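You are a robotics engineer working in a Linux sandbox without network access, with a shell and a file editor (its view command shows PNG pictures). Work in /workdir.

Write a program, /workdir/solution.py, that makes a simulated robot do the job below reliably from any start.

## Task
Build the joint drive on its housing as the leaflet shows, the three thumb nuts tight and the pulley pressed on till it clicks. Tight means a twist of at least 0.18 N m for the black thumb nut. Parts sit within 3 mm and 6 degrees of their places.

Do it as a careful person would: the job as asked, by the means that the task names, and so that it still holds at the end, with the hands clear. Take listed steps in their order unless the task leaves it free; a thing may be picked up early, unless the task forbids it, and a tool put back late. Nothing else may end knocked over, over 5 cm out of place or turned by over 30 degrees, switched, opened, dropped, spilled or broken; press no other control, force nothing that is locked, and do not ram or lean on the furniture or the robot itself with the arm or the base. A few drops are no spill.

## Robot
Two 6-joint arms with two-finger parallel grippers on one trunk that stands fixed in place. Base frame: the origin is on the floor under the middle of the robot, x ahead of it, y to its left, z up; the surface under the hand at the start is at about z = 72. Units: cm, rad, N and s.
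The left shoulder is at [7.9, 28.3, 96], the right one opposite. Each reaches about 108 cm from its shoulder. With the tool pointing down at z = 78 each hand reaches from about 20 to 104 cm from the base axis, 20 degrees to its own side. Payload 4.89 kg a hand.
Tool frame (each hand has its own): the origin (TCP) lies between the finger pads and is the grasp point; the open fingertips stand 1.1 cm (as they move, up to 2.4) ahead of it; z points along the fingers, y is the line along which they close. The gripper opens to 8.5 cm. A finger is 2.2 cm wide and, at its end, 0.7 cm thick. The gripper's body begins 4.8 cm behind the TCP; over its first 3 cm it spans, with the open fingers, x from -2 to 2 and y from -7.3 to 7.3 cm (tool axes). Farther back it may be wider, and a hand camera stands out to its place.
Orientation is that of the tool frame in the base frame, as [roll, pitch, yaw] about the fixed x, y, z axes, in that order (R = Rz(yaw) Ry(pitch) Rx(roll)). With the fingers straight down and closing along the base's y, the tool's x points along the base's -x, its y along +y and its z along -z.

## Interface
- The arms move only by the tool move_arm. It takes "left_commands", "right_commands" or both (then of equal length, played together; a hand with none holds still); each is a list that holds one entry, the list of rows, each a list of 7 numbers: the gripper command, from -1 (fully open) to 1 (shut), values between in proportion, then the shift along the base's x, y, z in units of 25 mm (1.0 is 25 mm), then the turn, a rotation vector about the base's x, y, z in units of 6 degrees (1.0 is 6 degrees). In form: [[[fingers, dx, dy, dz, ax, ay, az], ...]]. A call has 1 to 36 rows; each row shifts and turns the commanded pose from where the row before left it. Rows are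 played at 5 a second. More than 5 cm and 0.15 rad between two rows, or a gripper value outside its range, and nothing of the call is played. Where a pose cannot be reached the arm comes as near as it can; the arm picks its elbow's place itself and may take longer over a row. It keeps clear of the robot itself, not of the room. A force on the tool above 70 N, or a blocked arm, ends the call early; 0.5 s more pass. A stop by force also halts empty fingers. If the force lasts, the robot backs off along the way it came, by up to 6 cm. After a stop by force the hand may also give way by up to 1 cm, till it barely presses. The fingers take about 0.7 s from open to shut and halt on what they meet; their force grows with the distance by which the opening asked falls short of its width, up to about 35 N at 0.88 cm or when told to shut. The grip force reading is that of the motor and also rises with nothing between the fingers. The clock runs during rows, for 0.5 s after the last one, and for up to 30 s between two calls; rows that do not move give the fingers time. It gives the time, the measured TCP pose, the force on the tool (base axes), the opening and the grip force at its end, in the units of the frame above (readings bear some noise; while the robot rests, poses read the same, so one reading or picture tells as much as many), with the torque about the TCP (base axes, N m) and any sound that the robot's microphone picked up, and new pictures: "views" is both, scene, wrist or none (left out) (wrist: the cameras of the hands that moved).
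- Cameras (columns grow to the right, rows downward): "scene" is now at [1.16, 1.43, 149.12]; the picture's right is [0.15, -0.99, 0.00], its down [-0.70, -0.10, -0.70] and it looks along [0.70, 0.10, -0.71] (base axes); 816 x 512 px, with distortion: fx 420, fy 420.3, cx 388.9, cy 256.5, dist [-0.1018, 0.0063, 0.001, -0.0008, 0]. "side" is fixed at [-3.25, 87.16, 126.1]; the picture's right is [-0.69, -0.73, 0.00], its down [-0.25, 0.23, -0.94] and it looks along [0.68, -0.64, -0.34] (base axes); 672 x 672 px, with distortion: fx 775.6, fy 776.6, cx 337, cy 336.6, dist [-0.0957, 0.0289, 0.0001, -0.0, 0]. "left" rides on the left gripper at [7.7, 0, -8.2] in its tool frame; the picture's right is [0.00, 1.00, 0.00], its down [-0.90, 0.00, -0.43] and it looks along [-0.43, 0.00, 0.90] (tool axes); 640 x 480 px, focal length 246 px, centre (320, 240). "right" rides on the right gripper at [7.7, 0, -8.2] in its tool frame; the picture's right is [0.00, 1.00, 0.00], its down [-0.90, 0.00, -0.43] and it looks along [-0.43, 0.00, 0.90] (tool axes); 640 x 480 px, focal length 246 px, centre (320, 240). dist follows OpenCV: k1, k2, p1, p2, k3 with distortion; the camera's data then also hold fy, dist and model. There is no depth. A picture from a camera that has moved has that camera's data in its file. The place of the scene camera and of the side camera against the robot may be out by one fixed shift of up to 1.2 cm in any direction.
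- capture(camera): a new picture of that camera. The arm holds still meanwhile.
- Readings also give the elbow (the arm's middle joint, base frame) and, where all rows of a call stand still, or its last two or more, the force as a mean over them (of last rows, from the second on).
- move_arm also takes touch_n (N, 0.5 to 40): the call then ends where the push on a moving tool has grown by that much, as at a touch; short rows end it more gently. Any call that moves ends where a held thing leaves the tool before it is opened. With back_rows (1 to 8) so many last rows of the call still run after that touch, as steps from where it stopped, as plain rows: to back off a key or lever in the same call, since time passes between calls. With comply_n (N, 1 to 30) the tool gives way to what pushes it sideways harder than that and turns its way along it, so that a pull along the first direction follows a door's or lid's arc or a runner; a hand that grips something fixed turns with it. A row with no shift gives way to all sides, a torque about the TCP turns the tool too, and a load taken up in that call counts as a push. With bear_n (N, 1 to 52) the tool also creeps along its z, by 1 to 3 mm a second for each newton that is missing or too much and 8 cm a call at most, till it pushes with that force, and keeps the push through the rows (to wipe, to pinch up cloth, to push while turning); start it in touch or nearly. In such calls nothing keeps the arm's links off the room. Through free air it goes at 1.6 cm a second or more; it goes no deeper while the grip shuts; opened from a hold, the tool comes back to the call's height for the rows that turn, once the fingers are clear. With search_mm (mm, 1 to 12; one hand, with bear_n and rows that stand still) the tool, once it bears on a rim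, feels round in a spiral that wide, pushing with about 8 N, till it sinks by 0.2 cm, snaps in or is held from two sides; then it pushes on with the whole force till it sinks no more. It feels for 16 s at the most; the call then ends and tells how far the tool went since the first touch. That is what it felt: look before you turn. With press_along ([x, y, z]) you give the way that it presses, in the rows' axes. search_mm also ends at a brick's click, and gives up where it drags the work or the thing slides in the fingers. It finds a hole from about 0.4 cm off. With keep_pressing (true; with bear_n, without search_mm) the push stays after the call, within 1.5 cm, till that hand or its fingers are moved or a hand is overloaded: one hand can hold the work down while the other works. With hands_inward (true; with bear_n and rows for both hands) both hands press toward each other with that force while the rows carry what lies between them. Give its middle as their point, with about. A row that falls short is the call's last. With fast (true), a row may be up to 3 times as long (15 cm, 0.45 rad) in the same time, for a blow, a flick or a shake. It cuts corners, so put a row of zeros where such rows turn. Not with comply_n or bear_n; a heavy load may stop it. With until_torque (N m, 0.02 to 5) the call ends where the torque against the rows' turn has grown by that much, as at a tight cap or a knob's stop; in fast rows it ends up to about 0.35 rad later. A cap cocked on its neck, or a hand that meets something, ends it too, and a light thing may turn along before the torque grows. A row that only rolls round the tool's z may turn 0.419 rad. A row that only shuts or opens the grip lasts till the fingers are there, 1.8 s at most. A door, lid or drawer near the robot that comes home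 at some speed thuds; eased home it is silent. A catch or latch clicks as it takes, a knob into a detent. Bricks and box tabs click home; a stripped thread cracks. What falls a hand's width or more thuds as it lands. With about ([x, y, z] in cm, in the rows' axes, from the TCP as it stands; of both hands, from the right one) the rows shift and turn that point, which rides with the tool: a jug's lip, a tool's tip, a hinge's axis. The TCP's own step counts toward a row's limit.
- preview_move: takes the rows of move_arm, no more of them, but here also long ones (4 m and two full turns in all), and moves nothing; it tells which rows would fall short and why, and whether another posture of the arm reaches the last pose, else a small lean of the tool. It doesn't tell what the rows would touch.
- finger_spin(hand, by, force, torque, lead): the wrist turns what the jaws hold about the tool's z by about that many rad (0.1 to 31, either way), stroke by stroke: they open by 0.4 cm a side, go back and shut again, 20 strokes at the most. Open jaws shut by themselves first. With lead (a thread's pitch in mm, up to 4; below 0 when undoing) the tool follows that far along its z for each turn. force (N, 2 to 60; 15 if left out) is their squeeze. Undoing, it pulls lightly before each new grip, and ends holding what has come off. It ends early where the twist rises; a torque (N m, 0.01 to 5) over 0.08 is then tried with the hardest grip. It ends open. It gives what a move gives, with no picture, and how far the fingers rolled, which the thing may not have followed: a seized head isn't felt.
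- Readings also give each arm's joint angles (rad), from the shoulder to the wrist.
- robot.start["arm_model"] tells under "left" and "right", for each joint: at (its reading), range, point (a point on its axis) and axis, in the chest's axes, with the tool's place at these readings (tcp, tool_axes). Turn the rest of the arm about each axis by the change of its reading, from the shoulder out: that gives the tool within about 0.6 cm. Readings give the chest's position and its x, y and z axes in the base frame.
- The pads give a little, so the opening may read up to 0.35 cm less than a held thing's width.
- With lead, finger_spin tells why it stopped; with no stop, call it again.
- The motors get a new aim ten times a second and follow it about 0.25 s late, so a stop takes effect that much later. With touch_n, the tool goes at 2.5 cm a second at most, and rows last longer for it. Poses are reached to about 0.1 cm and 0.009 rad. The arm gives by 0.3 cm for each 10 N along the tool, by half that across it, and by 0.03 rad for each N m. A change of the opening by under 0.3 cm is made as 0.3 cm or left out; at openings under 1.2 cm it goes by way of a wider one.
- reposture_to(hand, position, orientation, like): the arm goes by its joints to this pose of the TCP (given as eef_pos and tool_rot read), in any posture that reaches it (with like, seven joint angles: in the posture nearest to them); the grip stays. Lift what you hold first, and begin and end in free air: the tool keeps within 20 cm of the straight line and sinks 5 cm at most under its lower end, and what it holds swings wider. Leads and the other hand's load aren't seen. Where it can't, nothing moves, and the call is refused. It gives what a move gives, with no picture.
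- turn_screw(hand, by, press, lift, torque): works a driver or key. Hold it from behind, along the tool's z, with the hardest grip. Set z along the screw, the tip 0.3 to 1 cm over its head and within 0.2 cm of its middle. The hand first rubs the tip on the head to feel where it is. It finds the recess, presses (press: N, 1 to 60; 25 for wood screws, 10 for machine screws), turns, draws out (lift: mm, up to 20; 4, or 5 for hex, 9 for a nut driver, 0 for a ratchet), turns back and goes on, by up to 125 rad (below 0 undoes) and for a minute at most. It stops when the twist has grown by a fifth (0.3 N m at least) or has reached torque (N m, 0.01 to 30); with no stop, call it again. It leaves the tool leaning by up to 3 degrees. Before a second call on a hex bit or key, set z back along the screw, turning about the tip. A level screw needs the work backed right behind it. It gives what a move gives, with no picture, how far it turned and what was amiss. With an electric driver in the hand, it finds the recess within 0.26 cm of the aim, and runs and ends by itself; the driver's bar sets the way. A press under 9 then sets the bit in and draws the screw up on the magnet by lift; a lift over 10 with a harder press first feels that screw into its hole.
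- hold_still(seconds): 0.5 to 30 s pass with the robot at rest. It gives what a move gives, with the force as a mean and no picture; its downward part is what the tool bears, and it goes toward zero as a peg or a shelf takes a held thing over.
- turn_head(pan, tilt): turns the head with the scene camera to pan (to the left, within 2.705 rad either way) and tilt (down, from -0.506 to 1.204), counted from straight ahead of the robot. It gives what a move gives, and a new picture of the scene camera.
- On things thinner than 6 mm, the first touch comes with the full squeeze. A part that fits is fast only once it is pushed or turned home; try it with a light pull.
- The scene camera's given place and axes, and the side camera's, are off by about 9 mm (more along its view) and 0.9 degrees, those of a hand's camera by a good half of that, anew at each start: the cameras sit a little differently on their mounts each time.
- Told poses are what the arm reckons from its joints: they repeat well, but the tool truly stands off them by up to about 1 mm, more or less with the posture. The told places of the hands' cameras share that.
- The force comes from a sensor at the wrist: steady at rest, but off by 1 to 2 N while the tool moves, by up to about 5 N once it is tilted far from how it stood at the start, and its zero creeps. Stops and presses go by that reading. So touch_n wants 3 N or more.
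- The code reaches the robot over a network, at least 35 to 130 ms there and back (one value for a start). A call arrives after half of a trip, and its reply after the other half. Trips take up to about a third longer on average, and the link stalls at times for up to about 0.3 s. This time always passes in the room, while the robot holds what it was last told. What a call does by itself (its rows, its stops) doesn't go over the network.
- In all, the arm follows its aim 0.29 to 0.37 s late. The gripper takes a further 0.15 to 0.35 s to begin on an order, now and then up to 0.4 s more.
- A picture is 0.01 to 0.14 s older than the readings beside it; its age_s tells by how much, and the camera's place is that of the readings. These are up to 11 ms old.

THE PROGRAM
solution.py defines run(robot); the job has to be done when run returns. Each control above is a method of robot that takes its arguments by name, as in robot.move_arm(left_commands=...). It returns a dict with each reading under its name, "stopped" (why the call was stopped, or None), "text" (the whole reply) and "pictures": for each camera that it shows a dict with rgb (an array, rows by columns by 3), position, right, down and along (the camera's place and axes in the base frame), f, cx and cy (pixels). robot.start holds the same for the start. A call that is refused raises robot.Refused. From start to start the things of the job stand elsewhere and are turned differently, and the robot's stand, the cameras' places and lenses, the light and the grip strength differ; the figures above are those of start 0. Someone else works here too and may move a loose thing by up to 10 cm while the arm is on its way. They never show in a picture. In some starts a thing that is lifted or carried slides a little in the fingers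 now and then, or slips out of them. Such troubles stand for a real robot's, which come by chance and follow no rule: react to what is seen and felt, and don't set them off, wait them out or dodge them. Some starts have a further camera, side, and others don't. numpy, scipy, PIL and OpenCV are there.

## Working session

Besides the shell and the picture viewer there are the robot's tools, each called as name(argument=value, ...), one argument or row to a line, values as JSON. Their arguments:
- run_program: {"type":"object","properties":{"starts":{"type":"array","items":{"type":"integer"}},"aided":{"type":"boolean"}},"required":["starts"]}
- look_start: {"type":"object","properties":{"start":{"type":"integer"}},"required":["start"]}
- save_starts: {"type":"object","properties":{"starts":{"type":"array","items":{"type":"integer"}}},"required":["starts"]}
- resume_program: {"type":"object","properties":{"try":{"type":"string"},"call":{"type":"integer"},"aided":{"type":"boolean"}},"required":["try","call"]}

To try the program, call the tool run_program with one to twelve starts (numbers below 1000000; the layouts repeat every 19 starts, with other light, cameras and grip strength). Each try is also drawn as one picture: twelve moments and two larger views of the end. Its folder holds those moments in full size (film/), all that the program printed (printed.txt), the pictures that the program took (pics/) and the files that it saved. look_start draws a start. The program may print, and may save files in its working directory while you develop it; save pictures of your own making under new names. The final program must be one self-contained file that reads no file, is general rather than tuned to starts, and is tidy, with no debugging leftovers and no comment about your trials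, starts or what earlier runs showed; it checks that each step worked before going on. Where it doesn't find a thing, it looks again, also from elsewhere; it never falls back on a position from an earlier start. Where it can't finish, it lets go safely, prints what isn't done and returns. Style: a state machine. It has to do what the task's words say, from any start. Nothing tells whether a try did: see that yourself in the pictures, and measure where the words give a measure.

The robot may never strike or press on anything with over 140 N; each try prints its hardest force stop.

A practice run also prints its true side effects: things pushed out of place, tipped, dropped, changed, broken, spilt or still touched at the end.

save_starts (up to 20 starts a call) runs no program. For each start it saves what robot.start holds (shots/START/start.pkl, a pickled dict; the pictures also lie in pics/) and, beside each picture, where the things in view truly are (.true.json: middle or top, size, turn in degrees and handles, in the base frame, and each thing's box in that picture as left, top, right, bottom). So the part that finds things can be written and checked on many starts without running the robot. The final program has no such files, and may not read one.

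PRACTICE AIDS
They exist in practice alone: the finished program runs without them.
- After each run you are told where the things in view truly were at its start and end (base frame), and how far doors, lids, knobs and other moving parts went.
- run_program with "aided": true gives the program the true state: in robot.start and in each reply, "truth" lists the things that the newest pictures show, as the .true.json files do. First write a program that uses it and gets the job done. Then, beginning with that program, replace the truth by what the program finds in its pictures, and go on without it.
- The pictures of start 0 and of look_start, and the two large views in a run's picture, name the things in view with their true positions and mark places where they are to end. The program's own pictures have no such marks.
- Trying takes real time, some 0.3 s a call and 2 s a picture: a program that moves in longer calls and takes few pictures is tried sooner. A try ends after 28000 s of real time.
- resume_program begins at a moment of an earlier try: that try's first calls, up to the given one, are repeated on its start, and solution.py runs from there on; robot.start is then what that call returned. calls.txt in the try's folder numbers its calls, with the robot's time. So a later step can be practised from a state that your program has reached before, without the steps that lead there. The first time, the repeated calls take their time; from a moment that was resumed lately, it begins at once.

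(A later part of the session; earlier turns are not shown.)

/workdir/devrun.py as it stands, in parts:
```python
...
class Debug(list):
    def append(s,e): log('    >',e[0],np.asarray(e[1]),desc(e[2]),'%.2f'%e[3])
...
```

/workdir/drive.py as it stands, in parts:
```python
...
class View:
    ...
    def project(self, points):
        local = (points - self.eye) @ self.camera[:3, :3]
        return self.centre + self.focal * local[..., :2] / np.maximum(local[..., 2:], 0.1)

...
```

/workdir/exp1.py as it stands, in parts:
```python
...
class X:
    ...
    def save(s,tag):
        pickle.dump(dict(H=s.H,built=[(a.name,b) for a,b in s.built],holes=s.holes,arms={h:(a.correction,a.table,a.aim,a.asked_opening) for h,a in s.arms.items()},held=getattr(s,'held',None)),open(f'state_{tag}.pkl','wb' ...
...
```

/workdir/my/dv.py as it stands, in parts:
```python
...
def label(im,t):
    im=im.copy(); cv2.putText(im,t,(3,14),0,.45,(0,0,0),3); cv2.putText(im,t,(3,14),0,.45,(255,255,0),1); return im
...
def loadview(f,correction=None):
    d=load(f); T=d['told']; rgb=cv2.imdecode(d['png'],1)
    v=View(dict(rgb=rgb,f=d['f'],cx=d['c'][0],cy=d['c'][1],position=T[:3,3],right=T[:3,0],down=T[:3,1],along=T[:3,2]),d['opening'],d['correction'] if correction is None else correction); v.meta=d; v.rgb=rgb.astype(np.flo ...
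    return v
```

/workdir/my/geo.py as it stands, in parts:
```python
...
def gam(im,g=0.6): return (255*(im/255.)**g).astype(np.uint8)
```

```bash
cd /workdir && cat src/60_job.py
```

```text
# ---------------------------------------------------------------- the job

SURVEY_SPOTS = ((66, 33), (66, 11), (86, 11), (86, 33))
SURVEY_SHIFTS = ((0, 0, 0), (-5, 5, -3), (-1, -6, -3), (-3, 9, 2))
CALIBRATION_TURNS = ((0, 0, 1), (1.3, 0, 1), (-1.3, 0, 1), (0, 0.7, 2))
TRIAL_TWISTS = {"cam": (6, -6, 12, -12, 18, -18), "disc": (4, -4), "flange": (4, -4), "cover": (1.5, -1.5)}
SEATED_WITHIN = {"nut": 0.15, "pulley": 0.45}
FLAT = TAU / 8
FREE_SPIN = 5.2 * TAU
SNUG, TIGHT, TIGHT_ENOUGH = 0.1, 0.3, 0.23
MOST_SETBACKS, MOST_STATES = 8, 70


class Job:
    """The assembly as a state machine. Each state is a method that returns the next state."""

    def __init__(self, robot):
        self.robot = robot
        self.arms = [Arm(robot, "left"), Arm(robot, "right")]
        self.bench = Bench()
        self.planner = Planner(self.bench, self.arms)
        self.arm = None
        self.views = []
        self.calibrated = False
        self.surveys = 0
        self.setbacks = 0
        self.states = 0
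        self.doubted_neighbours = False
        self.thing = None
        self.plan = None
        self.in_hand = None
        self.seat = None
        self.misses = 0
        self.tightened = 0

    def run(self):
        state = self.survey
        while state:
            self.states += 1
            if self.setbacks > MOST_SETBACKS or self.states > MOST_STATES:
                state = self.give_up
            try:
                state = state()
            except self.robot.Refused as refusal:
                for arm in self.arms:
                    arm.aim = arm.pose
                state = None if state == self.give_up else self.setback(f"a call was refused: {refusal}", self.recover)

    def setback(self, reason, state):
        """Notes what went wrong, and goes on with a state."""
        print(f"setback: {reason}")
        self.setbacks += 1
        return state

    def advance(self, news):
        """Notes that a step is done, and goes on to the next."""
        print(news)
        self.setbacks, self.states, self.doubted_neighbours = 0, 0, False
        return self.choose

    def steps_left(self):
        """The kinds of the parts still to mount, in the leaflet's order."""
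        return [kind for kind, count in COUNTS.items() for _ in range(count)][len(self.bench.built):]

    # ------------------------------------------------------------ moves

    def travel(self, arm, goal, opening=None, floor=5.5):
        """Takes a hand, with what it holds, over the things on the bench to a stance. Tells whether it got there."""
        balls = [gripper_balls(arm.opening), gripper_balls(opening or arm.opening)]
        holding = self.in_hand is not None and arm is self.arm
        if holding:
            balls.append(load_balls(SHAPES[self.thing.shape.kind], self.in_hand))
        columns = columns_of(self.bench.things(self.thing if holding else None))
        route = self.planner.route(arm, goal, np.concatenate(balls), columns, floor)
        if arm.move(*route, opening=opening, step=4.7, rest=1) == "out of reach":
            arm.move(goal, rest=1)
        return np.linalg.norm(arm.pose[:3, 3] - goal[:3]) < 0.5

    def park(self, arm):
        if np.linalg.norm(arm.stance[:3] - arm.parking[:3]) > 1:
            self.travel(arm, arm.parking, floor=13)

    def use(self, arm):
        """Makes an arm the working one and gets the other out of its way."""
        for other in self.arms:
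            if other is not arm:
                self.park(other)
        self.arm = arm

    def let_go(self, arm, rise):
        arm.set_fingers(max(arm.opening, 0.5) + RELEASE)
        arm.move(raised(arm.stance, rise), step=1.2, rest=1)
        self.in_hand = None

    def holds(self):
        return abs(self.arm.opening - GRIPS[self.thing.shape.name].width + 0.1) < 0.4

    def measure_hold(self, view, rough):
        """The held part's pose in the hand by a view, starting from a rough pose in the base frame."""
        fit = refine([view], self.thing.shape, rough, (0.3, 0.3, 0.02, 0, 0, 0.15), spans=(4, 2, 1.5))
        DEBUG.append(("held " + self.thing.shape.name, (inv(view.tool) @ rough)[:3, 3], inv(view.tool) @ fit.pose, fit.score))
        return Fit(inv(view.tool) @ fit.pose, fit.score)

    def lower(self, stance, start, force):
        """Feels down to a stance from some height above it. Tells how far above it the hand has come to rest."""
        self.arm.move(raised(stance, start), step=1.5, rest=1)
        self.arm.move(raised(stance, -0.45), step=0.2, touch_n=force)
        return self.arm.pose[2, 3] - stance[2]

    def stroke(self, yaw):
        """Screws the held nut down till the tool has a yaw. Tells whether the twist rose before that."""
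        start = self.arm.unwound(self.arm.stance)
        angles = np.linspace(0, start[3] - yaw, 1 + math.ceil((start[3] - yaw) / 0.39))[1:]
        poses = [tool_frame(start - [0, 0, NUT_PITCH * angle / TAU, angle, 0]) for angle in angles]
        return bool(poses) and bool(self.arm.play(poses, {"until_torque": SNUG}))

    def regrip(self, spot, most_yaw):
        """Opens round a nut, goes to a spot, turns back by as many of its flats as a yaw allows and shuts again."""
        arm = self.arm
        arm.set_fingers(GRIPS["nut"].width + 1)
        yaw = arm.unwound(arm.stance)[3]
        back = FLAT * max(0, math.floor((most_yaw - yaw) / FLAT + 0.02))
        arm.play([tool_frame(np.r_[spot, yaw + angle, 0]) for angle in np.linspace(0, back, 1 + math.ceil(back / 0.4))], {})
        arm.set_fingers(0)

    def wind_up(self, idle):
        """Turns a snug nut on by small steps till it is tight or pries the fingers open. Gives the twist that it bore."""
        arm, width, twist = self.arm, self.arm.opening, 0.0
        for _ in range(10):
            arm.move(arm.stance - [0, 0, 0, 0.11, 0], rest=2, until_torque=2 * TIGHT)
            twist = max(twist, arm.read("ft_torque")[2] - idle)
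            if twist > TIGHT or abs(arm.opening - width) > 0.1:
                break
        return twist

    # ------------------------------------------------------------ states: finding things

    def survey(self):
        """Looks over the whole bench with both hand cameras, from other places each time."""
        dx, dy, dz = SURVEY_SHIFTS[self.surveys % len(SURVEY_SHIFTS)]
        self.surveys += 1
        self.views = []
        for arm in sorted(self.arms, key=lambda arm: arm is not self.arm):
            if self.arm:
                self.use(arm)
            for x, y in SURVEY_SPOTS:
                self.travel(arm, np.array([x + dx, arm.side * (y + dy), self.bench.level + 26 + dz, 0, 0]), WIDE_OPEN, 13)
                self.views.append((arm, arm.look()))
            self.arm = arm
        return self.recognise if self.calibrated else self.calibrate

    def calibrate(self):
        """Learns how each camera sits on its mount, and the bench's height, from views of the housing."""
        bench = self.bench
        bench.housing = bench.spot_housing([view for _, view in self.views])
        if bench.housing is None:
            return self.setback("the housing wasn't found", self.survey)
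        levels = []
        for arm in sorted(self.arms, key=lambda arm: arm is not self.arm):
            self.use(arm)
            out = bench.housing[:2, 3] - arm.base[:2]
            middle = arm.base[:2] + out * min(1, 89 / np.linalg.norm(out))
            heading = arm.posture(np.r_[middle, bench.level + 14, 0, 0])[0]
            views, fits = [], []
            for turn, lean, back in CALIBRATION_TURNS:
                stance = np.r_[middle - polar(back, heading + turn), bench.level + 14, heading + turn, lean]
                self.travel(arm, stance, WIDE_OPEN, 10)
                views.append(arm.look())
                fits.append(fit_uncalibrated(views[-1], fits[0].pose if fits else bench.housing, not fits))
            arm.correction, pose, error = calibrate(views, [fit.pose for fit in fits])
            DEBUG.append(("calibration", np.array([fit.score for fit in fits]), pose, error))
            if min(fit.score for fit in fits) < 0.4 or error > 0.4:
                arm.correction = np.eye(4)
                return self.setback("the views of the housing don't agree", self.survey)
            bench.housing = pose
            levels.append(pose[2, 3])
        bench.level = np.mean(levels)
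        self.calibrated = True
        return self.recognise

    def recognise(self):
        for arm, view in self.views:
            view.correct(arm.correction)
        self.bench.recognise([view for _, view in self.views])
        missing = [kind for kind in ("housing", *COUNTS) if self.bench.missing(kind)]
        if missing and (missing[0] == "housing" or self.setbacks < 2):
            return self.setback(f"not found: {', '.join(missing)}", self.survey)
        return self.choose

    def choose(self):
        """Picks the next step, and the part and the arm for it."""
        bench, steps = self.bench, self.steps_left()
        if "nut" not in steps and self.tightened < COUNTS["nut"]:
            return self.tighten
        if not steps:
            return self.finish
        if not bench.built and not self.planner.workable(bench.housing[:2, 3]):
            things = [Thing(SHAPES["housing"], bench.housing)]
        else:
            things = [thing for thing in bench.loose if thing.shape.kind == steps[0]]
        hand = self.arm.stance[:2] if self.arm else bench.housing[:2, 3]
        side = self.arm.side if self.arm else 0
        for thing in sorted(things, key=lambda thing: np.linalg.norm(thing.pose[:2, 3] - hand) - side * thing.pose[1, 3]):
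            self.thing, self.plan = thing, self.planner.transfer(thing, self.arm)
            if self.plan:
                return self.look
        return self.setback(f"no {steps[0]} was found that can be taken", self.survey)

    def look(self):
        """Looks at the chosen thing from near, and at what stands round it."""
        bench, arm, name = self.bench, self.plan.arm, self.thing.shape.name
        self.use(arm)
        viewpoint = self.planner.viewpoint(arm, self.thing)
        if not viewpoint or not self.travel(arm, viewpoint.stance, WIDE_OPEN):
            return self.setback(f"no view of the {name}", self.survey)
        view = arm.look()
        fit = bench.locate(self.thing, [view])
        DEBUG.append(("top " + name, self.thing.pose[:2, 3], fit.pose, fit.score))
        if fit.score < 0.5:
            return self.setback(f"the {name} isn't where it was", self.survey)
        old, self.thing = self.thing, Thing(self.thing.shape, fit.pose)
        bench.replace(old, self.thing)
        near = [thing for thing in bench.loose if 0 < np.linalg.norm(thing.pose[:2, 3] - fit.pose[:2, 3]) < 16]
        if not self.doubted_neighbours and not all(bench.still_there(view, thing) for thing in near):
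            self.doubted_neighbours = True
            return self.setback(f"something near the {name} has moved", self.survey)
        self.plan = self.planner.transfer(self.thing, arm)
        if not self.plan:
            return self.setback(f"the {name} can't be taken", self.survey)
        return self.pick if self.plan.arm is arm else self.look

    # ------------------------------------------------------------ states: moving parts

    def pick(self):
        arm, grasp, shape = self.arm, self.plan.grasp, self.thing.shape
        above = shape.height - GRIPS[shape.name].height + 1.2
        if not self.travel(arm, raised(grasp.stance, above), grasp.opening):
            return self.setback(f"the hand didn't get to the {shape.name}", self.recover)
        arm.move(grasp.stance, step=0.5, touch_n=6)
        if arm.pose[2, 3] > grasp.stance[2] + 0.25:
            arm.move(raised(arm.stance, above), step=1.2)
            return self.setback(f"the fingers met something at the {shape.name}", self.survey)
        arm.set_fingers(0)
        if not self.holds():
            self.let_go(arm, above)
            return self.setback(f"the {shape.name} isn't between the fingers", self.survey)
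        view = arm.look()
        rough = inv(view.tool) @ self.thing.pose
        rough[1, 3] = 0
        fit = self.measure_hold(view, view.tool @ rough)
        hold = fit.pose if fit.score > 0.5 else rough
        self.in_hand = hold @ inv(self.thing.pose) @ tool_frame(grasp.stance) @ grasp.in_hand
        self.misses = 0
        return self.carry if self.plan.direct else self.set_down

    def set_down(self):
        """Stands the held thing on a free spot that both arms reach."""
        arm, shape = self.arm, SHAPES[self.thing.shape.kind]
        staging = self.planner.staging(arm, self.thing, self.in_hand)
        if not staging:
            self.let_go(arm, 3)
            return self.setback(f"no free spot for the {shape.name}", self.survey)
        arrived = self.travel(arm, raised(staging.stance, 1.2), floor=1.5)
        if not self.holds():
            return self.setback(f"the {shape.name} slipped out of the fingers", self.recover)
        if arrived:
            arm.move(raised(staging.stance, -0.6), step=0.2, touch_n=5)
        self.let_go(arm, shape.height - GRIPS[shape.name].height + 1.5)
        self.bench.replace(self.thing, Thing(shape, staging.target))
        return self.choose if arrived else self.setback(f"the {shape.name} didn't get to its spot", self.survey)

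    def carry(self):
        """Brings the held part over a free seat."""
        arm, shape = self.arm, self.thing.shape
        options = self.planner.seatings(self.thing, self.in_hand)
        placing = best_of(self.planner.for_arm(arm, options, arm.unwound(arm.stance)[3]))
        if not placing:
            return self.setback(f"this hand can't seat the {shape.name}", self.set_down)
        self.seat = placing.target
        top = max(thing.pose[2, 3] + thing.shape.height for thing in self.bench.mounted() + self.bench.things()[-1:])
        above = max(3.3, top + 0.9 - self.bench.level - self.seat[2, 3])
        arrived = self.travel(arm, raised(placing.stance, above), floor=3)
        if not self.holds():
            return self.setback(f"the {shape.name} slipped out of the fingers", self.recover)
        return self.align if arrived else self.setback(f"the {shape.name} didn't get to its seat", self.set_down)

    def align(self):
        """Sees in one picture where the housing stands and how the part sits in the hand."""
        arm, bench, shape = self.arm, self.bench, self.thing.shape
        view = arm.look()
        fit = self.measure_hold(view, view.tool @ self.in_hand)
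        change = inv(self.in_hand) @ fit.pose
        if fit.score < 0.45 or np.linalg.norm(change[:3, 3]) > 0.09:
            return self.setback(f"the {shape.name} has slid in the fingers", self.set_down)
        self.in_hand = self.in_hand @ upright(*change[:3, 3] / 2, yaw_of(change) / 2)
        before = bench.housing
        if not bench.follow_housing([view], [Thing(shape, view.tool @ self.in_hand)]):
            return self.setback("the housing isn't where it was", self.set_down)
        return self.carry if np.linalg.norm(bench.housing[:2, 3] - before[:2, 3]) > 1.0 else self.insert

    def insert(self):
        """Lowers the part into its seat by touch; where it meets a rim, it tries small twists and then feels round."""
        arm, kind = self.arm, self.thing.shape.kind
        limit, start = SEATED_WITHIN.get(kind, 0.17), 2.0
        for attempt, twist in enumerate(np.radians((0, *TRIAL_TWISTS.get(kind, ()), 0))):
            seat = upright(0, 0, 0, twist) @ self.seat if kind == "cam" else self.seat @ upright(0, 0, 0, twist)
            stance = stance_for(self.bench.housing @ seat, self.in_hand)
            if attempt:
                arm.move(raised(arm.stance, 0.35))
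            height = self.lower(stance, start, 10 if attempt else 7)
            DEBUG.append(("insert " + kind, np.degrees([twist]), seat, height))
            start = height + 0.35
            if height < limit or not self.holds():
                break
        else:
            arm.move(rest=3, bear_n=10, search_mm=3)
            height = arm.pose[2, 3] - stance[2]
            DEBUG.append(("search " + kind, np.array([0]), seat, height))
        if not self.holds():
            return self.setback(f"the {kind} slipped out of the fingers", self.recover)
        if height < limit:
            return {"nut": self.spin, "pulley": self.press}.get(kind, self.release)
        arm.move(raised(arm.stance, 2.5), step=0.8)
        self.misses += 1
        return self.setback(f"the {kind} didn't go in", self.carry if self.misses < 2 else self.set_down)

    def spin(self):
        """Runs the nut down its stud, short of its seat, where the housing would turn along."""
        arm, turned = self.arm, 0.0
        heading = arm.posture(arm.stance)[0]
        start = np.r_[(arm.pose @ self.in_hand)[:2, 3], arm.pose[2, 3] + 0.1]
        for _ in range(8):
            yaw = arm.unwound(arm.stance)[3]
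            snug = self.stroke(max(heading - WRIST_RANGE, yaw - (FREE_SPIN - turned)))
            turned += yaw - arm.unwound(arm.stance)[3]
            if snug or turned > FREE_SPIN - FLAT or not self.holds():
                break
            self.regrip(start - [0, 0, NUT_PITCH * turned / TAU], heading + WRIST_RANGE)
        yaw = arm.stance[3] + TAU / 16 - yaw_of(self.bench.housing)
        self.seat = upright(*self.seat[:2, 3], NUT_SEAT + 0.08, yaw)
        return self.release

    def press(self):
        """Pushes the pulley home on the flange's tip."""
        arm, home = self.arm, stance_for(self.bench.housing @ self.seat, self.in_hand)[2]
        for force in (28, 36, 44):
            arm.move(rest=10, bear_n=force)
            DEBUG.append(("press", np.array([force]), self.seat, arm.pose[2, 3] - home))
            if "snap" in arm.reading["text"] or "click" in arm.reading["text"]:
                return self.release
        if arm.pose[2, 3] < home + 0.08:
            return self.release
        return self.setback("the pulley didn't click", self.press)

    def release(self):
        """Lets go of the seated part and sees that it has stayed."""
        arm, bench, shape = self.arm, self.bench, self.thing.shape
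        self.let_go(arm, 4.5)
        bench.replace(self.thing, None)
        bench.built.append((shape, self.seat))
        if not self.sits(len(bench.built) - 1, arm.look()) and not self.sits(len(bench.built) - 1, self.overview()):
            bench.built.pop()
            return self.setback(f"the {shape.name} isn't on its seat", self.survey)
        return self.advance(f"{shape.name} mounted")

    def sits(self, index, view):
        """Whether a view shows a mounted part on its seat."""
        bench = self.bench
        bench.follow_housing([view])
        mounted = bench.mounted()
        shape, pose = mounted.pop(index)
        others = mounted + [Thing(SHAPES["housing"], bench.housing)]
        if shape.kind == "nut":
            pose = sweep(view, shape, pose, 0, others, shape.symmetry)
        fit = refine([view], shape, pose, (0.2, 0.2, 0, 0, 0, 0.1), others, spans=(4, 2, 1.5))
        DEBUG.append(("sits " + shape.name, np.array([0]), inv(pose) @ fit.pose, fit.score))
        return fit.score > 0.4 and np.linalg.norm(fit.pose[:2, 3] - pose[:2, 3]) < 0.3

    def overview(self):
        """A view of the drive from above."""
        arm, bench = self.arm, self.bench
        for ahead in (7, 4, 0, -4):
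            heading = arm.posture(np.r_[bench.housing[:3, 3], 0, 0])[0]
            stance = np.r_[bench.housing[:2, 3] + polar(ahead, heading), bench.level + 17, heading, 0]
            if arm.reaches(stance):
                break
        self.travel(arm, stance, WIDE_OPEN)
        return arm.look()

    def tighten(self):
        """Turns the next nut tight while the other hand holds the drive down."""
        bench = self.bench
        index = [k for k, (shape, _) in enumerate(bench.built) if shape.kind == "nut"][self.tightened]
        bracing = self.planner.bracing(bench.mounted()[index])
        if not bracing:
            return self.setback("the drive can't be held while the nut is turned", self.survey)
        arm, holder = bracing.worker, bracing.holder
        self.use(arm)
        self.travel(arm, raised(grasp_stance(bench.mounted()[index], bracing.most_yaw - FLAT / 2), 4.5), 3.8)
        view = arm.look()
        before = bench.housing
        if not bench.follow_housing([view]):
            return self.setback("the housing isn't where it was", self.survey)
        if np.abs(apply(bench.housing, PLACES["nut"]) - apply(before, PLACES["nut"])).max() > 0.7:
            return self.setback("the housing has shifted", self.tighten)
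        shape, pose = bench.mounted()[index]
        fit = refine([view], shape, sweep(view, shape, pose, 0, period=shape.symmetry), (0.1, 0.1, 0.05, 0, 0, 0.2))
        DEBUG.append(("tighten nut", np.array([0]), inv(pose) @ fit.pose, fit.score))
        if fit.score < 0.4:
            return self.setback("the nut wasn't seen on its stud", self.survey)
        yaw = bracing.most_yaw - (bracing.most_yaw - yaw_of(fit.pose) - TAU / 16) % FLAT
        stance = grasp_stance(Thing(shape, pose), yaw)
        arm.move(raised(stance, 2), rest=1)
        arm.move(stance, step=0.5, touch_n=6)
        idle = arm.read("ft_torque")[2]
        arm.set_fingers(0)
        self.thing = Thing(shape, pose)
        twist = 0.0
        rest = np.r_[apply(bench.housing @ inv(before), bracing.stance[:3]), bracing.stance[3:]]
        if self.holds() and self.hold_down(holder, rest):
            for _ in range(10):
                snug = self.stroke(bracing.least_yaw)
                self.regrip(stance[:3], bracing.most_yaw)
                if snug and self.holds():
                    twist = self.wind_up(idle)
                if twist > TIGHT_ENOUGH or not self.holds():
                    break
        arm.set_fingers(GRIPS["nut"].width + 1.2)
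        self.withdraw(holder)
        arm.move(raised(arm.stance, 4.5), step=1.2)
        if twist <= TIGHT_ENOUGH:
            return self.setback("the nut didn't get tight", self.tighten)
        bench.built[index] = shape, upright(*bench.built[index][1][:2, 3], NUT_SEAT)
        self.tightened += 1
        return self.advance(f"nut tightened to {twist:.2f} N m")

    def hold_down(self, holder, stance):
        """Brings shut fingers in from the side and presses them on a nut's top. Tells whether they found it."""
        if not self.travel(holder, stance + np.r_[polar(-10, stance[3]), 5, 0, 0], 0.0, 12):
            return False
        holder.move(raised(stance, 1.5), step=2, rest=1)
        holder.move(raised(stance, -0.6), step=0.2, touch_n=4)
        DEBUG.append(("hold", np.array([0]), holder.pose, holder.pose[2, 3] - stance[2]))
        if abs(holder.pose[2, 3] - stance[2]) > 0.45:
            return False
        holder.move(rest=4, bear_n=18, press_along=[0, 0, -1], keep_pressing=True)
        return True

    def withdraw(self, holder):
        if np.linalg.norm(holder.stance[:3] - holder.parking[:3]) > 1:
            holder.move(raised(holder.stance, 2), holder.stance + np.r_[polar(-10, holder.stance[3]), 5, 0, 0], step=2)
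            self.park(holder)

    # ------------------------------------------------------------ states: ending

    def recover(self):
        """Gets the hand clear after a part was lost, and looks for it."""
        if self.in_hand is not None and self.holds():
            return self.set_down
        self.in_hand = None
        self.arm.move(raised(self.arm.stance, 4), step=1.5)
        return self.survey

    def finish(self):
        """Sees that the parts on top are still in place, and takes the hands away."""
        view = self.overview()
        amiss = [shape.name for k, (shape, _) in enumerate(self.bench.built)
                 if shape.kind in ("cover", "nut", "pulley") and not self.sits(k, view)]
        self.park(self.arm)
        print(f"not seen in place at the end: {', '.join(amiss)}" if amiss else "the joint drive is built")

    def give_up(self):
        if self.in_hand is not None and self.holds():
            self.set_down()
        for arm in self.arms:
            if np.linalg.norm(arm.stance[:3] - arm.parking[:3]) > 1:
                self.let_go(arm, 4)
                self.park(arm)
        print(f"not done: mounting {', '.join(self.steps_left()) or 'nothing'}; "
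              f"tightening {COUNTS['nut'] - self.tightened} nuts")


def run(robot):
    Job(robot).run()
```

```bash
cd /workdir && cat my/lg.sh; grep -n "PRINT\|^== \(survey\|recognise\|set_down\|recover\)" runs/022_start40/log.txt | cut -c1-170 | head -90; ls runs/022_start40 | head -5; ls runs/022_start40/*.png runs/022_start40/*.txt
```

```text
#!/bin/bash
# lg.sh run pattern before after
grep -m${5:-1} -B$3 -A$4 "$2" runs/$1/log.txt | sed 's/stopped in row/ROW/; s/(left hand)//; s/(right hand)//; s/ tool-eef.*//; s/ real [0-9]* at [0-9:]*//; s/; the commanded pose.*//' | cut -c1-170
1:== survey (after call 0) real 0 at 13:37 
39:== recognise (after call 34) real 114 at 13:39 
93:PRINT cam mounted
123:PRINT bearing mounted
151:PRINT pin mounted
183:PRINT pin mounted
214:PRINT pin mounted
243:PRINT pin mounted
257:PRINT setback: the pin slipped out of the fingers
258:== recover (after call 126) real 411 at 13:44 pin
260:== survey (after call 127) real 414 at 13:44 pin
278:== recognise (after call 144) real 450 at 13:44 pin
331:PRINT pin mounted
359:PRINT pin mounted
361:PRINT setback: no pin was found that can be taken
362:== survey (after call 173) real 522 at 13:46 lying pin
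380:== recognise (after call 190) real 549 at 13:46 lying pin
401:PRINT setback: no pin was found that can be taken
402:== survey (after call 190) real 555 at 13:46 lying pin
420:== recognise (after call 207) real 581 at 13:47 lying pin
451:== set_down (after call 213) real 601 at 13:47 lying pin
484:PRINT pin mounted
497:PRINT setback: the disc isn't between the fingers
498:== survey (after call 237) real 656 at 13:48 disc
516:== recognise (after call 254) real 691 at 13:48 disc
537:== set_down (after call 260) real 705 at 13:49 disc
569:PRINT disc mounted
597:PRINT flange mounted
635:PRINT setback: the cover didn't go in
666:PRINT cover mounted
721:PRINT nut mounted
776:PRINT nut mounted
830:PRINT nut mounted
865:PRINT nut tightened to 0.27 N m
897:PRINT nut tightened to 0.33 N m
932:PRINT nut tightened to 0.27 N m
944:== set_down (after call 534) real 2996 at 14:27 pulley
979:PRINT pulley mounted
995:PRINT the joint drive is built
0002_survey_none.vw
0004_survey_none.vw
0006_survey_none.vw
0008_survey_none.vw
0011_survey_none.vw
runs/022_start40/calls.txt
runs/022_start40/film.png
runs/022_start40/log.txt
runs/022_start40/printed.txt
```

```bash
cd /workdir && sed -n '244,530p' runs/022_start40/log.txt | grep -v "^  #.* n[0-9]* .*F \[" | sed 's/ tool-eef.*//; s/ real [0-9]* at [0-9:]*//' | cut -c1-130 | grep -v "\.vw" | head -170
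```

```text
== choose (after call 119) pin
== look (after call 119) pin
    > top pin [74.88 11.11] 74.83 11.10 72.14 y0.0 1.00
== pick (after call 121) pin
    > held pin [-0.01 -0.    3.83] 0.00 -0.02 3.84 y-150.0 1.00
== carry (after call 125) pin
PRINT setback: the pin slipped out of the fingers
== recover (after call 126) pin
== survey (after call 127) pin
== recognise (after call 144) pin
    > housing 0 75.42 -10.48 72.10 y94.3 0.83
    > cover [86.  24.8] 86.12 24.92 72.14 y85.1 0.77
    > disc [89.4  3.8] 89.66 3.68 72.14 y16.2 0.89
    > flange [ 90.  -30.4] 90.21 -30.43 72.14 y0.2 0.81
    > pulley [93.  -7.6] 93.18 -7.59 72.14 y0.0 0.88
    > nut [ 70.  -21.6] 70.01 -21.65 72.14 y7.3 0.98
    > nut [ 59.6 -20.4] 59.47 -20.39 72.14 y21.6 0.80
    > nut [ 84.8 -21.4] 84.72 -21.38 72.14 y28.2 0.99
    > pin [76.8 33.2] 76.78 33.13 72.14 y0.0 0.92
    > pin [71.8 30.4] 71.72 30.36 72.14 y0.0 0.95
    > pin [ 81.2 -12.8] 80.67 -12.13 72.14 y0.0 0.17
    > pin [79.2 -3.8] 78.48 -3.48 72.14 y0.0 0.28
    > pin [80.4 -6.2] 79.66 -6.56 72.14 y0.0 0.31
    > lying pin [76.6 -0.2] 76.80 -0.34 72.14 y1.2 0.49
    > lying pin [79.8 -5.2] 79.61 -4.93 72.14 y-7.0 0.54
    > lying pin [ 81.8 -10.4] 81.07 -11.13 72.14 y79.5 0.30
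    > lying pin [ 83.4 -14. ] 83.96 -13.30 72.14 y84.3 0.22
    > lying pin [81.4 -6. ] 80.40 -5.07 72.14 y134.9 0.32
    > lying pin [86.8  6.6] 87.75 6.05 72.14 y54.3 0.53
    > lying pin [85.8  2.6] 86.49 3.78 72.14 y108.7 0.68
== choose (after call 144) pin
== look (after call 144) pin
    > top pin [76.78 33.13] 76.80 33.11 72.14 y0.0 0.71
    > still cover [86.12 24.92] 86.03 24.97 72.14 y85.1 0.90
== pick (after call 146) pin
    > held pin [0.05 0.   3.81] 0.11 0.02 3.81 y-179.9 1.00
== carry (after call 150) pin
== align (after call 151) pin
    > held pin [0.11 0.02 3.81] 0.09 0.01 3.81 y-179.9 1.00
    > housing 0 75.38 -10.44 72.10 y94.1 0.95
== insert (after call 152) pin
    > insert pin [0.] -0.89 3.90 4.70 y-115.7 0.83
    > insert pin [0.] -0.89 3.90 4.70 y-115.7 0.04
== release (after call 157) pin
    > housing 0 75.36 -10.46 72.08 y94.1 0.96
    > sits pin [0] 0.01 0.00 0.00 y-0.0 0.90
PRINT pin mounted
== choose (after call 160) pin
== look (after call 160) pin
    > top pin [71.72 30.36] 71.68 30.35 72.14 y0.0 0.76
== pick (after call 162) pin
    > held pin [0.07 0.   3.73] 0.11 0.02 3.74 y180.0 1.00
== carry (after call 166) pin
== align (after call 167) pin
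    > held pin [0.11 0.02 3.74] 0.11 0.02 3.74 y180.0 0.97
    > housing 0 75.39 -10.44 72.04 y94.1 0.78
== insert (after call 168) pin
    > insert pin [0.] 2.49 -3.13 4.70 y-154.3 0.11
== release (after call 170) pin
    > housing 0 75.39 -10.48 72.04 y94.0 0.75
    > sits pin [0] 0.03 -0.03 0.00 y0.0 0.86
PRINT pin mounted
== choose (after call 173) pin
PRINT setback: no pin was found that can be taken
== survey (after call 173) lying pin
== recognise (after call 190) lying pin
    > housing 0 75.39 -10.50 72.10 y94.4 0.71
    > cover [86.  24.8] 86.12 24.88 72.14 y85.3 0.82
    > disc [89.4  3.6] 89.67 3.62 72.14 y16.3 0.87
    > flange [ 90.  -30.4] 90.22 -30.48 72.14 y0.1 0.81
    > pulley [93.  -7.6] 93.16 -7.63 72.14 y0.0 0.94
    > nut [ 70.  -21.8] 70.03 -21.67 72.14 y7.6 0.95
    > nut [ 59.6 -20.4] 59.49 -20.40 72.14 y21.4 0.85
    > nut [ 84.8 -21.4] 84.72 -21.37 72.14 y28.9 0.86
    > pin [ 81.4 -10.8] 80.22 -11.52 72.14 y0.0 0.23
    > pin [79.6 -5.2] 79.05 -5.24 72.14 y0.0 0.36
    > pin [ 80.  -16.4] 79.27 -16.84 72.14 y0.0 0.30
    > pin [ 80.4 -14.6] 79.59 -15.14 72.14 y0.0 0.28
    > pin [ 97.8 -21.8] 98.42 -21.05 72.14 y0.0 0.34
    > pin [81.  -8.8] 80.43 -8.70 72.14 y0.0 0.31
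    > pin [ 98. -19.] 98.67 -18.49 72.14 y0.0 0.26
    > lying pin [76.6 -0.4] 76.69 -0.39 72.14 y-19.7 0.59
    > lying pin [80.  -5.4] 79.26 -5.70 72.14 y92.1 0.34
    > lying pin [ 80.6 -15.4] 80.03 -15.20 72.14 y62.6 0.23
    > lying pin [ 99.  -22.6] 99.93 -23.24 72.14 y83.9 0.77
== choose (after call 190) lying pin
PRINT setback: no pin was found that can be taken
== survey (after call 190) lying pin
== recognise (after call 207) lying pin
    > housing 0 75.42 -10.47 72.04 y94.5 0.87
    > cover [86.  24.8] 86.13 24.91 72.14 y85.1 0.83
    > disc [89.4  3.8] 89.66 3.68 72.14 y16.4 0.87
    > flange [ 90.  -30.4] 90.19 -30.43 72.14 y-0.1 0.79
    > pulley [93.  -7.6] 93.16 -7.60 72.14 y0.0 0.94
    > nut [ 70.  -21.6] 69.99 -21.66 72.14 y7.4 1.00
    > nut [ 59.6 -20.4] 59.47 -20.39 72.14 y21.6 0.80
    > nut [ 84.8 -21.4] 84.69 -21.38 72.14 y28.5 1.00
    > pin [ 81.  -12.6] 80.11 -13.42 72.14 y0.0 0.30
    > pin [ 80.2 -15.8] 79.48 -15.08 72.14 y0.0 0.00
    > pin [79.2 -4. ] 78.73 -3.27 72.14 y0.0 0.36
    > pin [80.8 -6.8] 80.05 -7.13 72.14 y0.0 0.21
    > lying pin [76.6 -0.4] 76.79 -0.25 72.14 y-11.0 0.57
    > lying pin [ 80.6 -15.6] 79.97 -15.15 72.14 y66.4 0.43
    > lying pin [79.8 -5. ] 78.37 -4.78 72.14 y3.7 0.59
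    > lying pin [ 81.8 -10.4] 80.94 -9.68 72.14 y66.7 0.17
    > lying pin [81.2 -6.2] 80.42 -5.76 72.14 y83.1 0.38
    > lying pin [86.6  6.4] 86.82 5.07 72.14 y44.6 0.74
== choose (after call 207) lying pin
== look (after call 207) lying pin
    > top lying pin [76.79 -0.25] 76.69 -0.68 72.14 y-13.4 0.50
    > still disc [89.66  3.68] 89.53 3.61 72.14 y16.5 0.97
== pick (after call 209) lying pin
    > held lying pin [ 0.26 -0.    2.98] 0.26 -0.00 2.98 y179.8 0.00
== set_down (after call 213) lying pin
== choose (after call 217) lying pin
== look (after call 217) pin
    > top pin [77.   4.5] 76.80 4.39 72.14 y67.5 1.00
    > still disc [89.66  3.68] 89.59 3.65 72.14 y16.5 0.94
== pick (after call 219) pin
    > held pin [-0.48  0.    3.79] -0.42 0.01 3.79 y90.1 1.00
== carry (after call 223) pin
== align (after call 224) pin
    > held pin [-0.42  0.01  3.79] -0.43 0.02 3.79 y-179.9 1.00
    > housing 0 75.39 -10.45 72.07 y94.0 0.91
== insert (after call 225) pin
    > insert pin [0.] -3.60 -1.74 4.70 y-141.4 0.08
== release (after call 227) pin
    > housing 0 75.39 -10.45 72.05 y94.1 0.90
    > sits pin [0] 0.01 -0.03 0.00 y-0.0 0.62
PRINT pin mounted
== choose (after call 230) pin
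== look (after call 230) disc
    > top disc [89.66  3.68] 89.61 3.63 72.14 y16.4 0.93
    > still pulley [93.16 -7.6 ] 93.12 -7.54 72.14 y0.0 0.88
== pick (after call 232) disc
PRINT setback: the disc isn't between the fingers
== survey (after call 237) disc
== recognise (after call 254) disc
    > housing 0 75.44 -10.49 72.05 y94.1 0.80
    > cover [86.  24.8] 86.12 24.89 72.14 y85.3 0.83
    > disc [91.8  5.6] 91.97 5.55 72.14 y15.0 0.87
    > flange [ 90.  -30.4] 90.20 -30.44 72.14 y0.3 0.82
    > pulley [93.  -7.6] 93.17 -7.63 72.14 y0.0 0.91
    > nut [ 70.  -21.6] 70.03 -21.66 72.14 y7.8 0.98
    > nut [ 59.6 -20.4] 59.49 -20.39 72.14 y21.4 0.81
    > nut [ 84.8 -21.4] 84.71 -21.39 72.14 y28.5 1.00
== choose (after call 254) disc
== look (after call 254) disc
    > top disc [91.97  5.55] 91.98 5.49 72.14 y14.9 0.98
    > still pulley [93.17 -7.63] 93.21 -7.71 72.14 y0.0 0.93
```

```bash
cd /workdir && cat my/r1.py my/dv.py; sed -n '486,500p' runs/022_start40/log.txt | cut -c1-260
```

```text
from dv import *
import drive
run=sys.argv[1]; lo,hi=int(sys.argv[2]),int(sys.argv[3])
fs=[f for f in sorted(glob.glob(f'runs/{run}/*_survey_*.vw')) if lo<=int(os.path.basename(f)[:4])<=hi]
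last=load(sorted(glob.glob(f'runs/{run}/*_look_*.vw'))[0])
cor={}
for f in sorted(glob.glob(f'runs/{run}/*_look_*.vw')):
    d=load(f); cor[d['arm']]=d['correction']
    if len(cor)==2: break
V=[loadview(f,cor.get(load(f)['arm'])) for f in fs]
b=Bench(); m=V[0].meta if V[0].meta['H'] is not None else last
b.level=m['level']; b.housing=m['H']; b.built=[(SHAPES[n],p) for n,p in (m['built'] if m is not last else [])]
t=time.time(); b.recognise(V); print('%.1fs'%(time.time()-t))
for e in drive.DEBUG[-int(sys.argv[4]):]: print(e[0],np.round(e[1],1),desc(e[2]),'%.2f'%e[3])
ch=b.chart(V)
for t in b.things(): ch.hide(t)
ims=[]
for v,mk in zip(V,ch.masks):
    im=v.rgb.copy(); im[mk<.5]=im[mk<.5]*.6+np.array([0,0,100]); ims.append(label(np.clip(im,0,255).astype(np.uint8),os.path.basename(v.file)))
from PIL import Image
W=np.vstack([np.hstack(ims[i:i+2]) for i in range(0,len(ims),2)][int(sys.argv[5]):int(sys.argv[6])])
Image.fromarray(W).save('my/r1.png')
import sys; sys.path.insert(0,'/workdir'); sys.path.insert(0,'/workdir/my')
from drive import *
from geo import load, sheet, gam
import time, glob, pickle, os
np.set_printoptions(precision=3,suppress=True,linewidth=200)
NAMES={'pin holder':'rack','drive housing':'housing','brass cam':'cam','ball bearing':'bearing','orange lobed disc':'disc','steel pin':'pin','blue output flange':'flange','white cover':'cover','black thumb nut':'nut','red pulley':'pulley','leaflet':'leaflet'}
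def overlay(view,items,size=500,half=None,g=.75,centre=None):
    """items: list of (shape,pose,others)"""
    E=[view.match(s,p,o,1.5)+(view.edges(s,p,o)[1],) for s,p,o in items]
    px=np.concatenate([e[4] for e in E]) if len(E) else np.zeros((0,2))
    if len(px)==0: px=np.array([[220,140],[420,340.]])
    c=(px.min(0)+px.max(0))/2 if centre is None else np.array(centre,float); half=half or max(np.ptp(px,axis=0).max()/2*1.15+6,18); k=size/2/half
    M=np.array([[k,0,size/2-k*c[0]],[0,k,size/2-k*c[1]]])
    im=gam(np.clip(cv2.warpAffine(view.rgb,M,(size,size),flags=cv2.INTER_CUBIC),0,255),g).copy()
    for pts,f,n,w,p in E:
        for a,b,ww in zip(p,f,w):
            ok=ww>.4 and np.linalg.norm(a-b)<.9
            cv2.circle(im,tuple(np.round((M@[*a,1])*16).astype(int)),20,(0,255,0) if ok else (255,0,255),-1,cv2.LINE_AA,4)
    return im
def label(im,t):
    im=im.copy(); cv2.putText(im,t,(3,14),0,.45,(0,0,0),3); cv2.putText(im,t,(3,14),0,.45,(255,255,0),1); return im
def desc(P): return '%.3f %.3f %.3f yaw %.1f tilt %.1f'%(*P[:3,3],math.degrees(yaw_of(P)),math.degrees(tilt_of(P)))
def loadview(f,correction=None):
    d=load(f); T=d['told']; rgb=cv2.imdecode(d['png'],1)
    v=View(dict(rgb=rgb,f=d['f'],cx=d['c'][0],cy=d['c'][1],position=T[:3,3],right=T[:3,0],down=T[:3,1],along=T[:3,2]),d['opening'],d['correction'] if correction is None else correction); v.meta=d; v.rgb=rgb.astype(np.float32); v.file=f
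    return v
== look (after call 230) real 639 at 13:48 disc
  #231 t420.4 l n10  [93.48, 2.56, 80.29] yaw -16.3 F [0.3, 0.4, -0.2] T 0.0 w 8.48 
    0232_look_disc.vw tool-eef [-0.04  0.    0.01] aim-eef [0.02 0.   0.06]
    > top disc [89.66  3.68] 89.61 3.63 72.14 y16.4 0.93
    > still pulley [93.16 -7.6 ] 93.12 -7.54 72.14 y0.0 0.88
== pick (after call 232) real 645 at 13:48 disc
  #233 t423.2 l n7  [89.49, 3.63, 77.59] yaw -43.8 F [0.5, -0.2, -0.7] T 0.03 w 7.2 
  #234 t424.7 l n4 {'touch_n': 6} [89.5, 3.63, 75.78] yaw -43.8 F [0.3, -0.2, 0.5] T 0.04 w 7.15 
  #235 t426.8 l n1  [89.56, 3.51, 76.57] yaw -43.7 F [0.5, 1.1, 4.1] T 0.01 w 0.0 stopped in row 1 (left hand): the held thing left the tool; the commanded pose is now the measured one
  #236 t428.5 l n1  [89.54, 3.49, 76.62] yaw -43.7 F [0.9, 0.2, 0.6] T 0.0 w 1.27 
  #237 t429.7 l n3  [89.53, 3.49, 78.04] yaw -43.7 F [0.6, 0.5, -0.5] T 0.01 w 1.27 
PRINT setback: the disc isn't between the fingers
== survey (after call 237) real 656 at 13:48 disc
  #238 t433.6 l n16  [65.99, 33.01, 98.12] yaw -0.1 F [0.2, 0.0, -0.3] T 0.02 w 8.53 
    0239_survey_disc.vw tool-eef [-0.01  0.    0.02] aim-eef [ 0.01 -0.01  0.01]
```

```bash
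cd /workdir && cat > my/lp.py <<'E'
from dv import *
from PIL import Image
run=sys.argv[1]; xy=[float(a) for a in sys.argv[2].split(',')]; lo,hi=int(sys.argv[3]),int(sys.argv[4])
ims=[]
for f in sorted(glob.glob(f'runs/{run}/*.vw')):
    n=int(os.path.basename(f)[:4])
    if not lo<=n<=hi: continue
    v=loadview(f); p=np.r_[xy[:2],72.5]; px=v.project(p)
    if not (10<px[0]<630 and 10<px[1]<470): continue
    half=4*v.focal/np.linalg.norm(v.eye-p); size=250; k=size/2/half
    M=np.array([[k,0,size/2-k*px[0]],[0,k,size/2-k*px[1]]])
    ims.append(label(gam(np.clip(cv2.warpAffine(v.rgb,M,(size,size),flags=cv2.INTER_CUBIC),0,255),.85).copy(),os.path.basename(f)))
while len(ims)%5: ims.append(ims[0]*0)
Image.fromarray(np.vstack([np.hstack(ims[i:i+5]) for i in range(0,len(ims),5)])).save('my/lp.png')
E
python my/lp.py 022_start40 76.7,-0.4 127 213
```

```text
(no output)
```

View /workdir/my/lp.png

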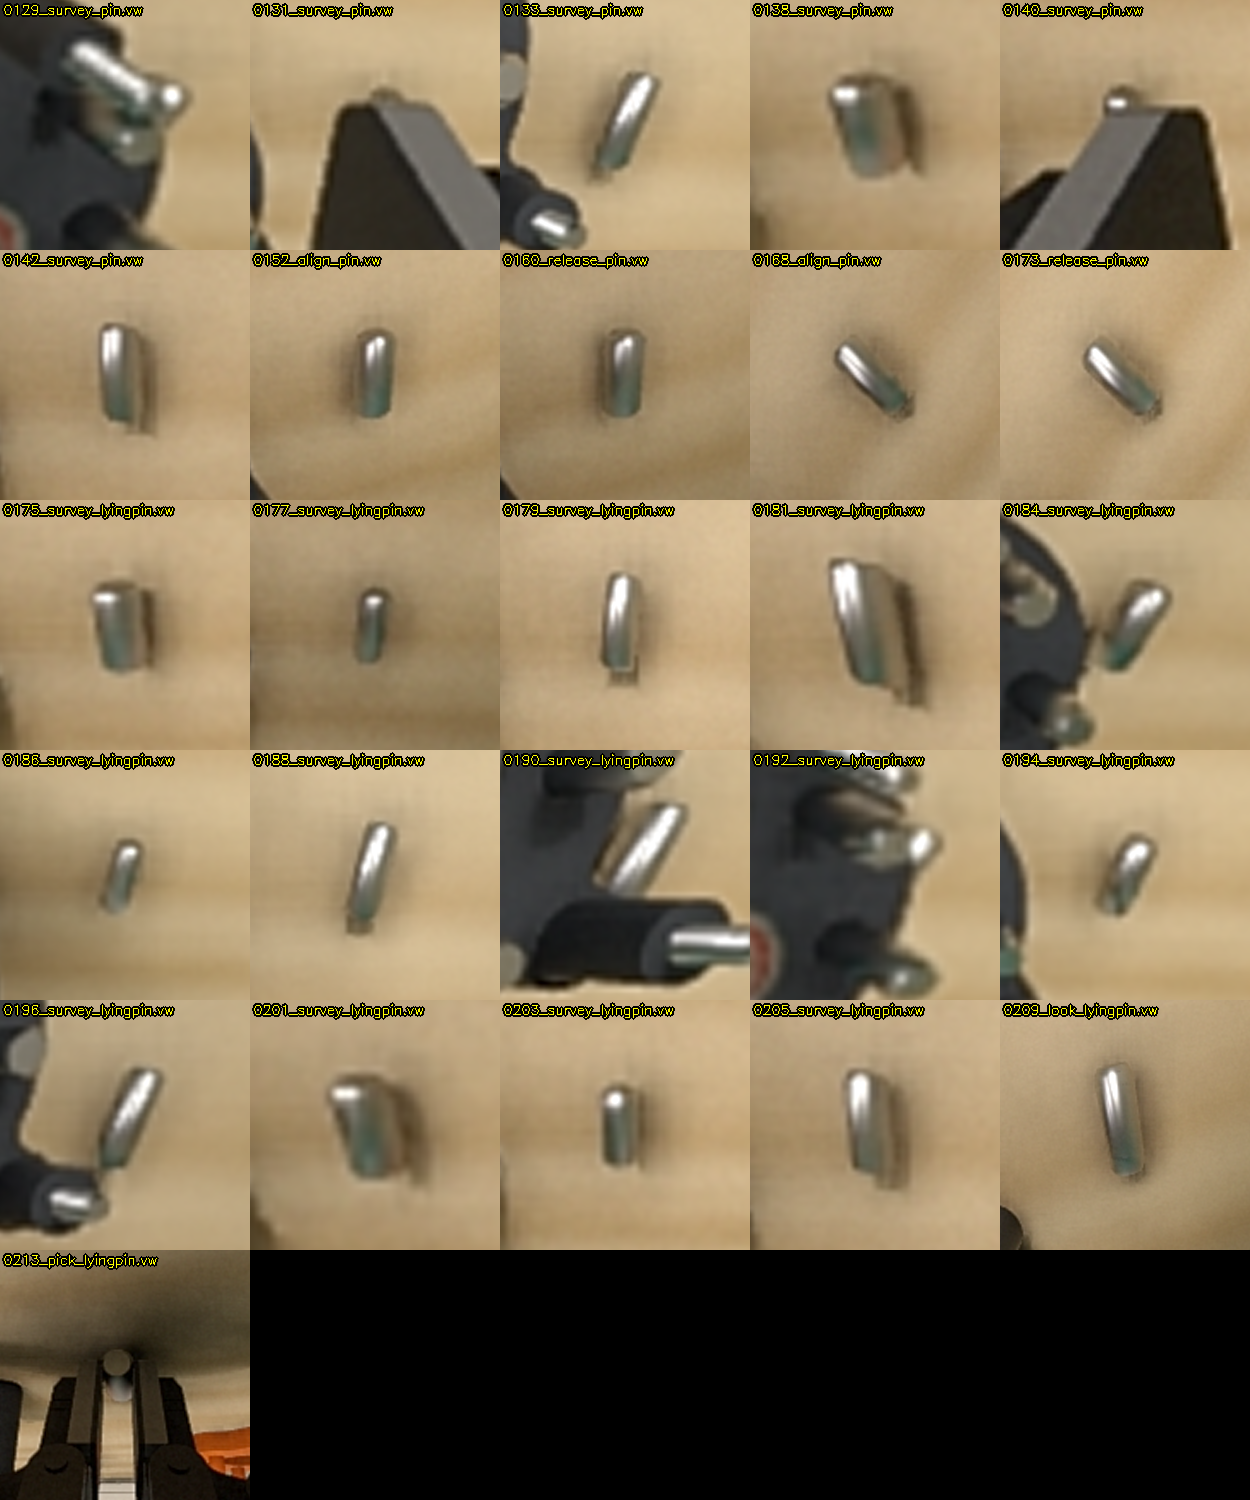

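```bash
cd /workdir && for d in runs/0{1,2}*; do if [ -f $d/log.txt ]; then n=$(grep -c "PRINT.*mounted" $d/log.txt); echo "$d mounted=$n $(grep "PRINT setback" $d/log.txt | grep -i "slip\|slid\|between\|isn't where\|moved" | sed 's/PRINT setback: //' | tr '\n' ';' | cut -c1-200)"; fi; done
```

```text
runs/020_start11 mounted=15 something near the pin has moved;the nut has slid in the fingers;
runs/020_start13 mounted=14 the cover isn't where it was;
runs/021_start13 mounted=15 the cam has slid in the fingers;the pin isn't where it was;
runs/021_start16 mounted=14 the cover isn't where it was;
runs/021_start6 mounted=15 the pin isn't where it was;
runs/021_start8 mounted=15 the pin has slid in the fingers;
runs/022_start38 mounted=16 
runs/022_start39 mounted=16 something near the bearing has moved;
runs/022_start40 mounted=16 the pin slipped out of the fingers;the disc isn't between the fingers;
runs/022_start41 mounted=16 the pulley isn't between the fingers;
runs/022_start42 mounted=16 
runs/022_start43 mounted=16 
runs/022_start45 mounted=16 
runs/022_start47 mounted=16 
```

```bash
cd /workdir && grep -l "top lying pin" runs/*/log.txt; grep "top lying pin" runs/*/log.txt | cut -c1-120; cat my/sub.py
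```

```text
runs/022_start40/log.txt
runs/022_start40/log.txt:    > top lying pin [76.79 -0.25] 76.69 -0.68 72.14 y-13.4 0.50
def sub(f,a,b,n=1):
    s=open(f).read(); assert s.count(a)>=1,(f,a); assert n==0 or s.count(a)==n,(f,a,s.count(a)); open(f,'w').write(s.replace(a,b))
def between(f,a,b,new):
    s=open(f).read(); i=s.index(a); j=s.index(b,i) if b else len(s); open(f,'w').write(s[:i]+new+s[j:])
J='src/60_job.py'; B='src/35_bench.py'; P='src/50_plan.py'; A='src/40_arm.py'; S='src/20_shapes.py'; V='src/30_vision.py'
```

```bash
cd /workdir && my/lg.sh 022_start41 "can't seat" 10 2; my/lg.sh 022_start42 "can't seat" 10 2; ls runs/022_start4[12]/state*carry* | head -40 | tr '\n' ' '
```

```text
  #453 t895.1 l n21  [77.36, -22.2, 79.48] yaw -33.6 F [0.1, 0.8, 0.1] T -0.03 w 8.53 
    0454_look_pulley.vw
    > top pulley [ 74.  -19.9] 73.88 -19.92 72.05 y0.0 0.96
== pick (after call 454) pulley
  #455 t897.2 l n6  [73.91, -19.91, 77.1] yaw -30.0 F [0.3, 0.3, 0.3] T 0.02 w 5.4 
  #456 t899.1 l n6 {'touch_n': 6} [73.92, -19.94, 74.44] yaw -30.0 F [0.2, 0.3, 0.4] T 0.02 w 5.4 
  #457 t901.2 l n1  [73.93, -19.94, 74.46] yaw -30.0 F [0.1, 0.1, 0.7] T 0.02 w 3.56 
    0458_pick_pulley.vw
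    > held pulley [ 0.01 -0.    2.4 ] 0.04 -0.01 2.41 y150.0 0.85
== carry (after call 458) pulley
PRINT setback: this hand can't seat the pulley
== set_down (after call 458) pulley
  #459 t903.1 l n5  [68.02, -21.04, 75.67] yaw -44.9 F [0.5, 0.1, 0.6] T 0.02 w 3.56 
    > still pin [70.32 16.1 ] 70.30 16.04 71.95 y0.0 0.89
    > still pin [73.94 16.63] 73.91 16.60 71.95 y0.0 0.86
    > still pin [66.53 19.34] 66.49 19.35 71.95 y0.0 1.00
== pick (after call 49) bearing
  #50 t101.3 l n7  [68.41, 23.74, 76.47] yaw 15.0 F [-0.5, 0.4, 0.1] T 0.0 w 5.04 
  #51 t103.1 l n5 {'touch_n': 6} [68.42, 23.74, 74.4] yaw 15.0 F [-0.2, 0.5, 0.5] T 0.0 w 5.04 
  #52 t105.1 l n1  [68.42, 23.74, 74.39] yaw 15.0 F [0.1, 0.4, 0.4] T -0.01 w 3.12 
    0053_pick_bearing.vw
    > held bearing [-0.03  0.    2.4 ] -0.08 -0.01 2.40 y-165.0 0.97
== carry (after call 53) bearing
PRINT setback: this hand can't seat the bearing
== set_down (after call 53) bearing
  #54 t108.2 l n11  [67.94, -3.04, 75.51] yaw -22.4 F [-0.3, 0.6, 0.1] T 0.01 w 3.12 
runs/022_start41/state_0051_carry.pkl runs/022_start41/state_0064_carry.pkl runs/022_start41/state_0077_carry.pkl runs/022_start41/state_0090_carry.pkl runs/022_start41/state_0103_carry.pkl runs/022_start41/state_0116_carry.pkl runs/022_start41/state_0129_carry.pkl runs/022_start41/state_0143_carry.pkl runs/022_start41/state_0156_carry.pkl runs/022_start41/state_0170_carry.pkl runs/022_start41/state_0193_carry.pkl runs/022_start41/state_0207_carry.pkl runs/022_start41/state_0230_carry.pkl runs/022_start41/state_0268_carry.pkl runs/022_start41/state_0317_carry.pkl runs/022_start41/state_0458_carry.pkl runs/022_start41/state_0468_carry.pkl runs/022_start42/state_0040_carry.pkl runs/022_start42/state_0053_carry.pkl runs/022_start42/state_0063_carry.pkl runs/022_start42/state_0076_carry.pkl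 runs/022_start42/state_0099_carry.pkl runs/022_start42/state_0112_carry.pkl runs/022_start42/state_0125_carry.pkl runs/022_start42/state_0138_carry.pkl runs/022_start42/state_0151_carry.pkl runs/022_start42/state_0164_carry.pkl runs/022_start42/state_0178_carry.pkl runs/022_start42/state_0191_carry.pkl runs/022_start42/state_0205_carry.pkl runs/022_start42/state_0218_carry.pkl runs/022_start42/state_0256_carry.pkl runs/022_start42/state_0306_carry.pkl runs/022_start42/state_0436_carry.pkl 
```

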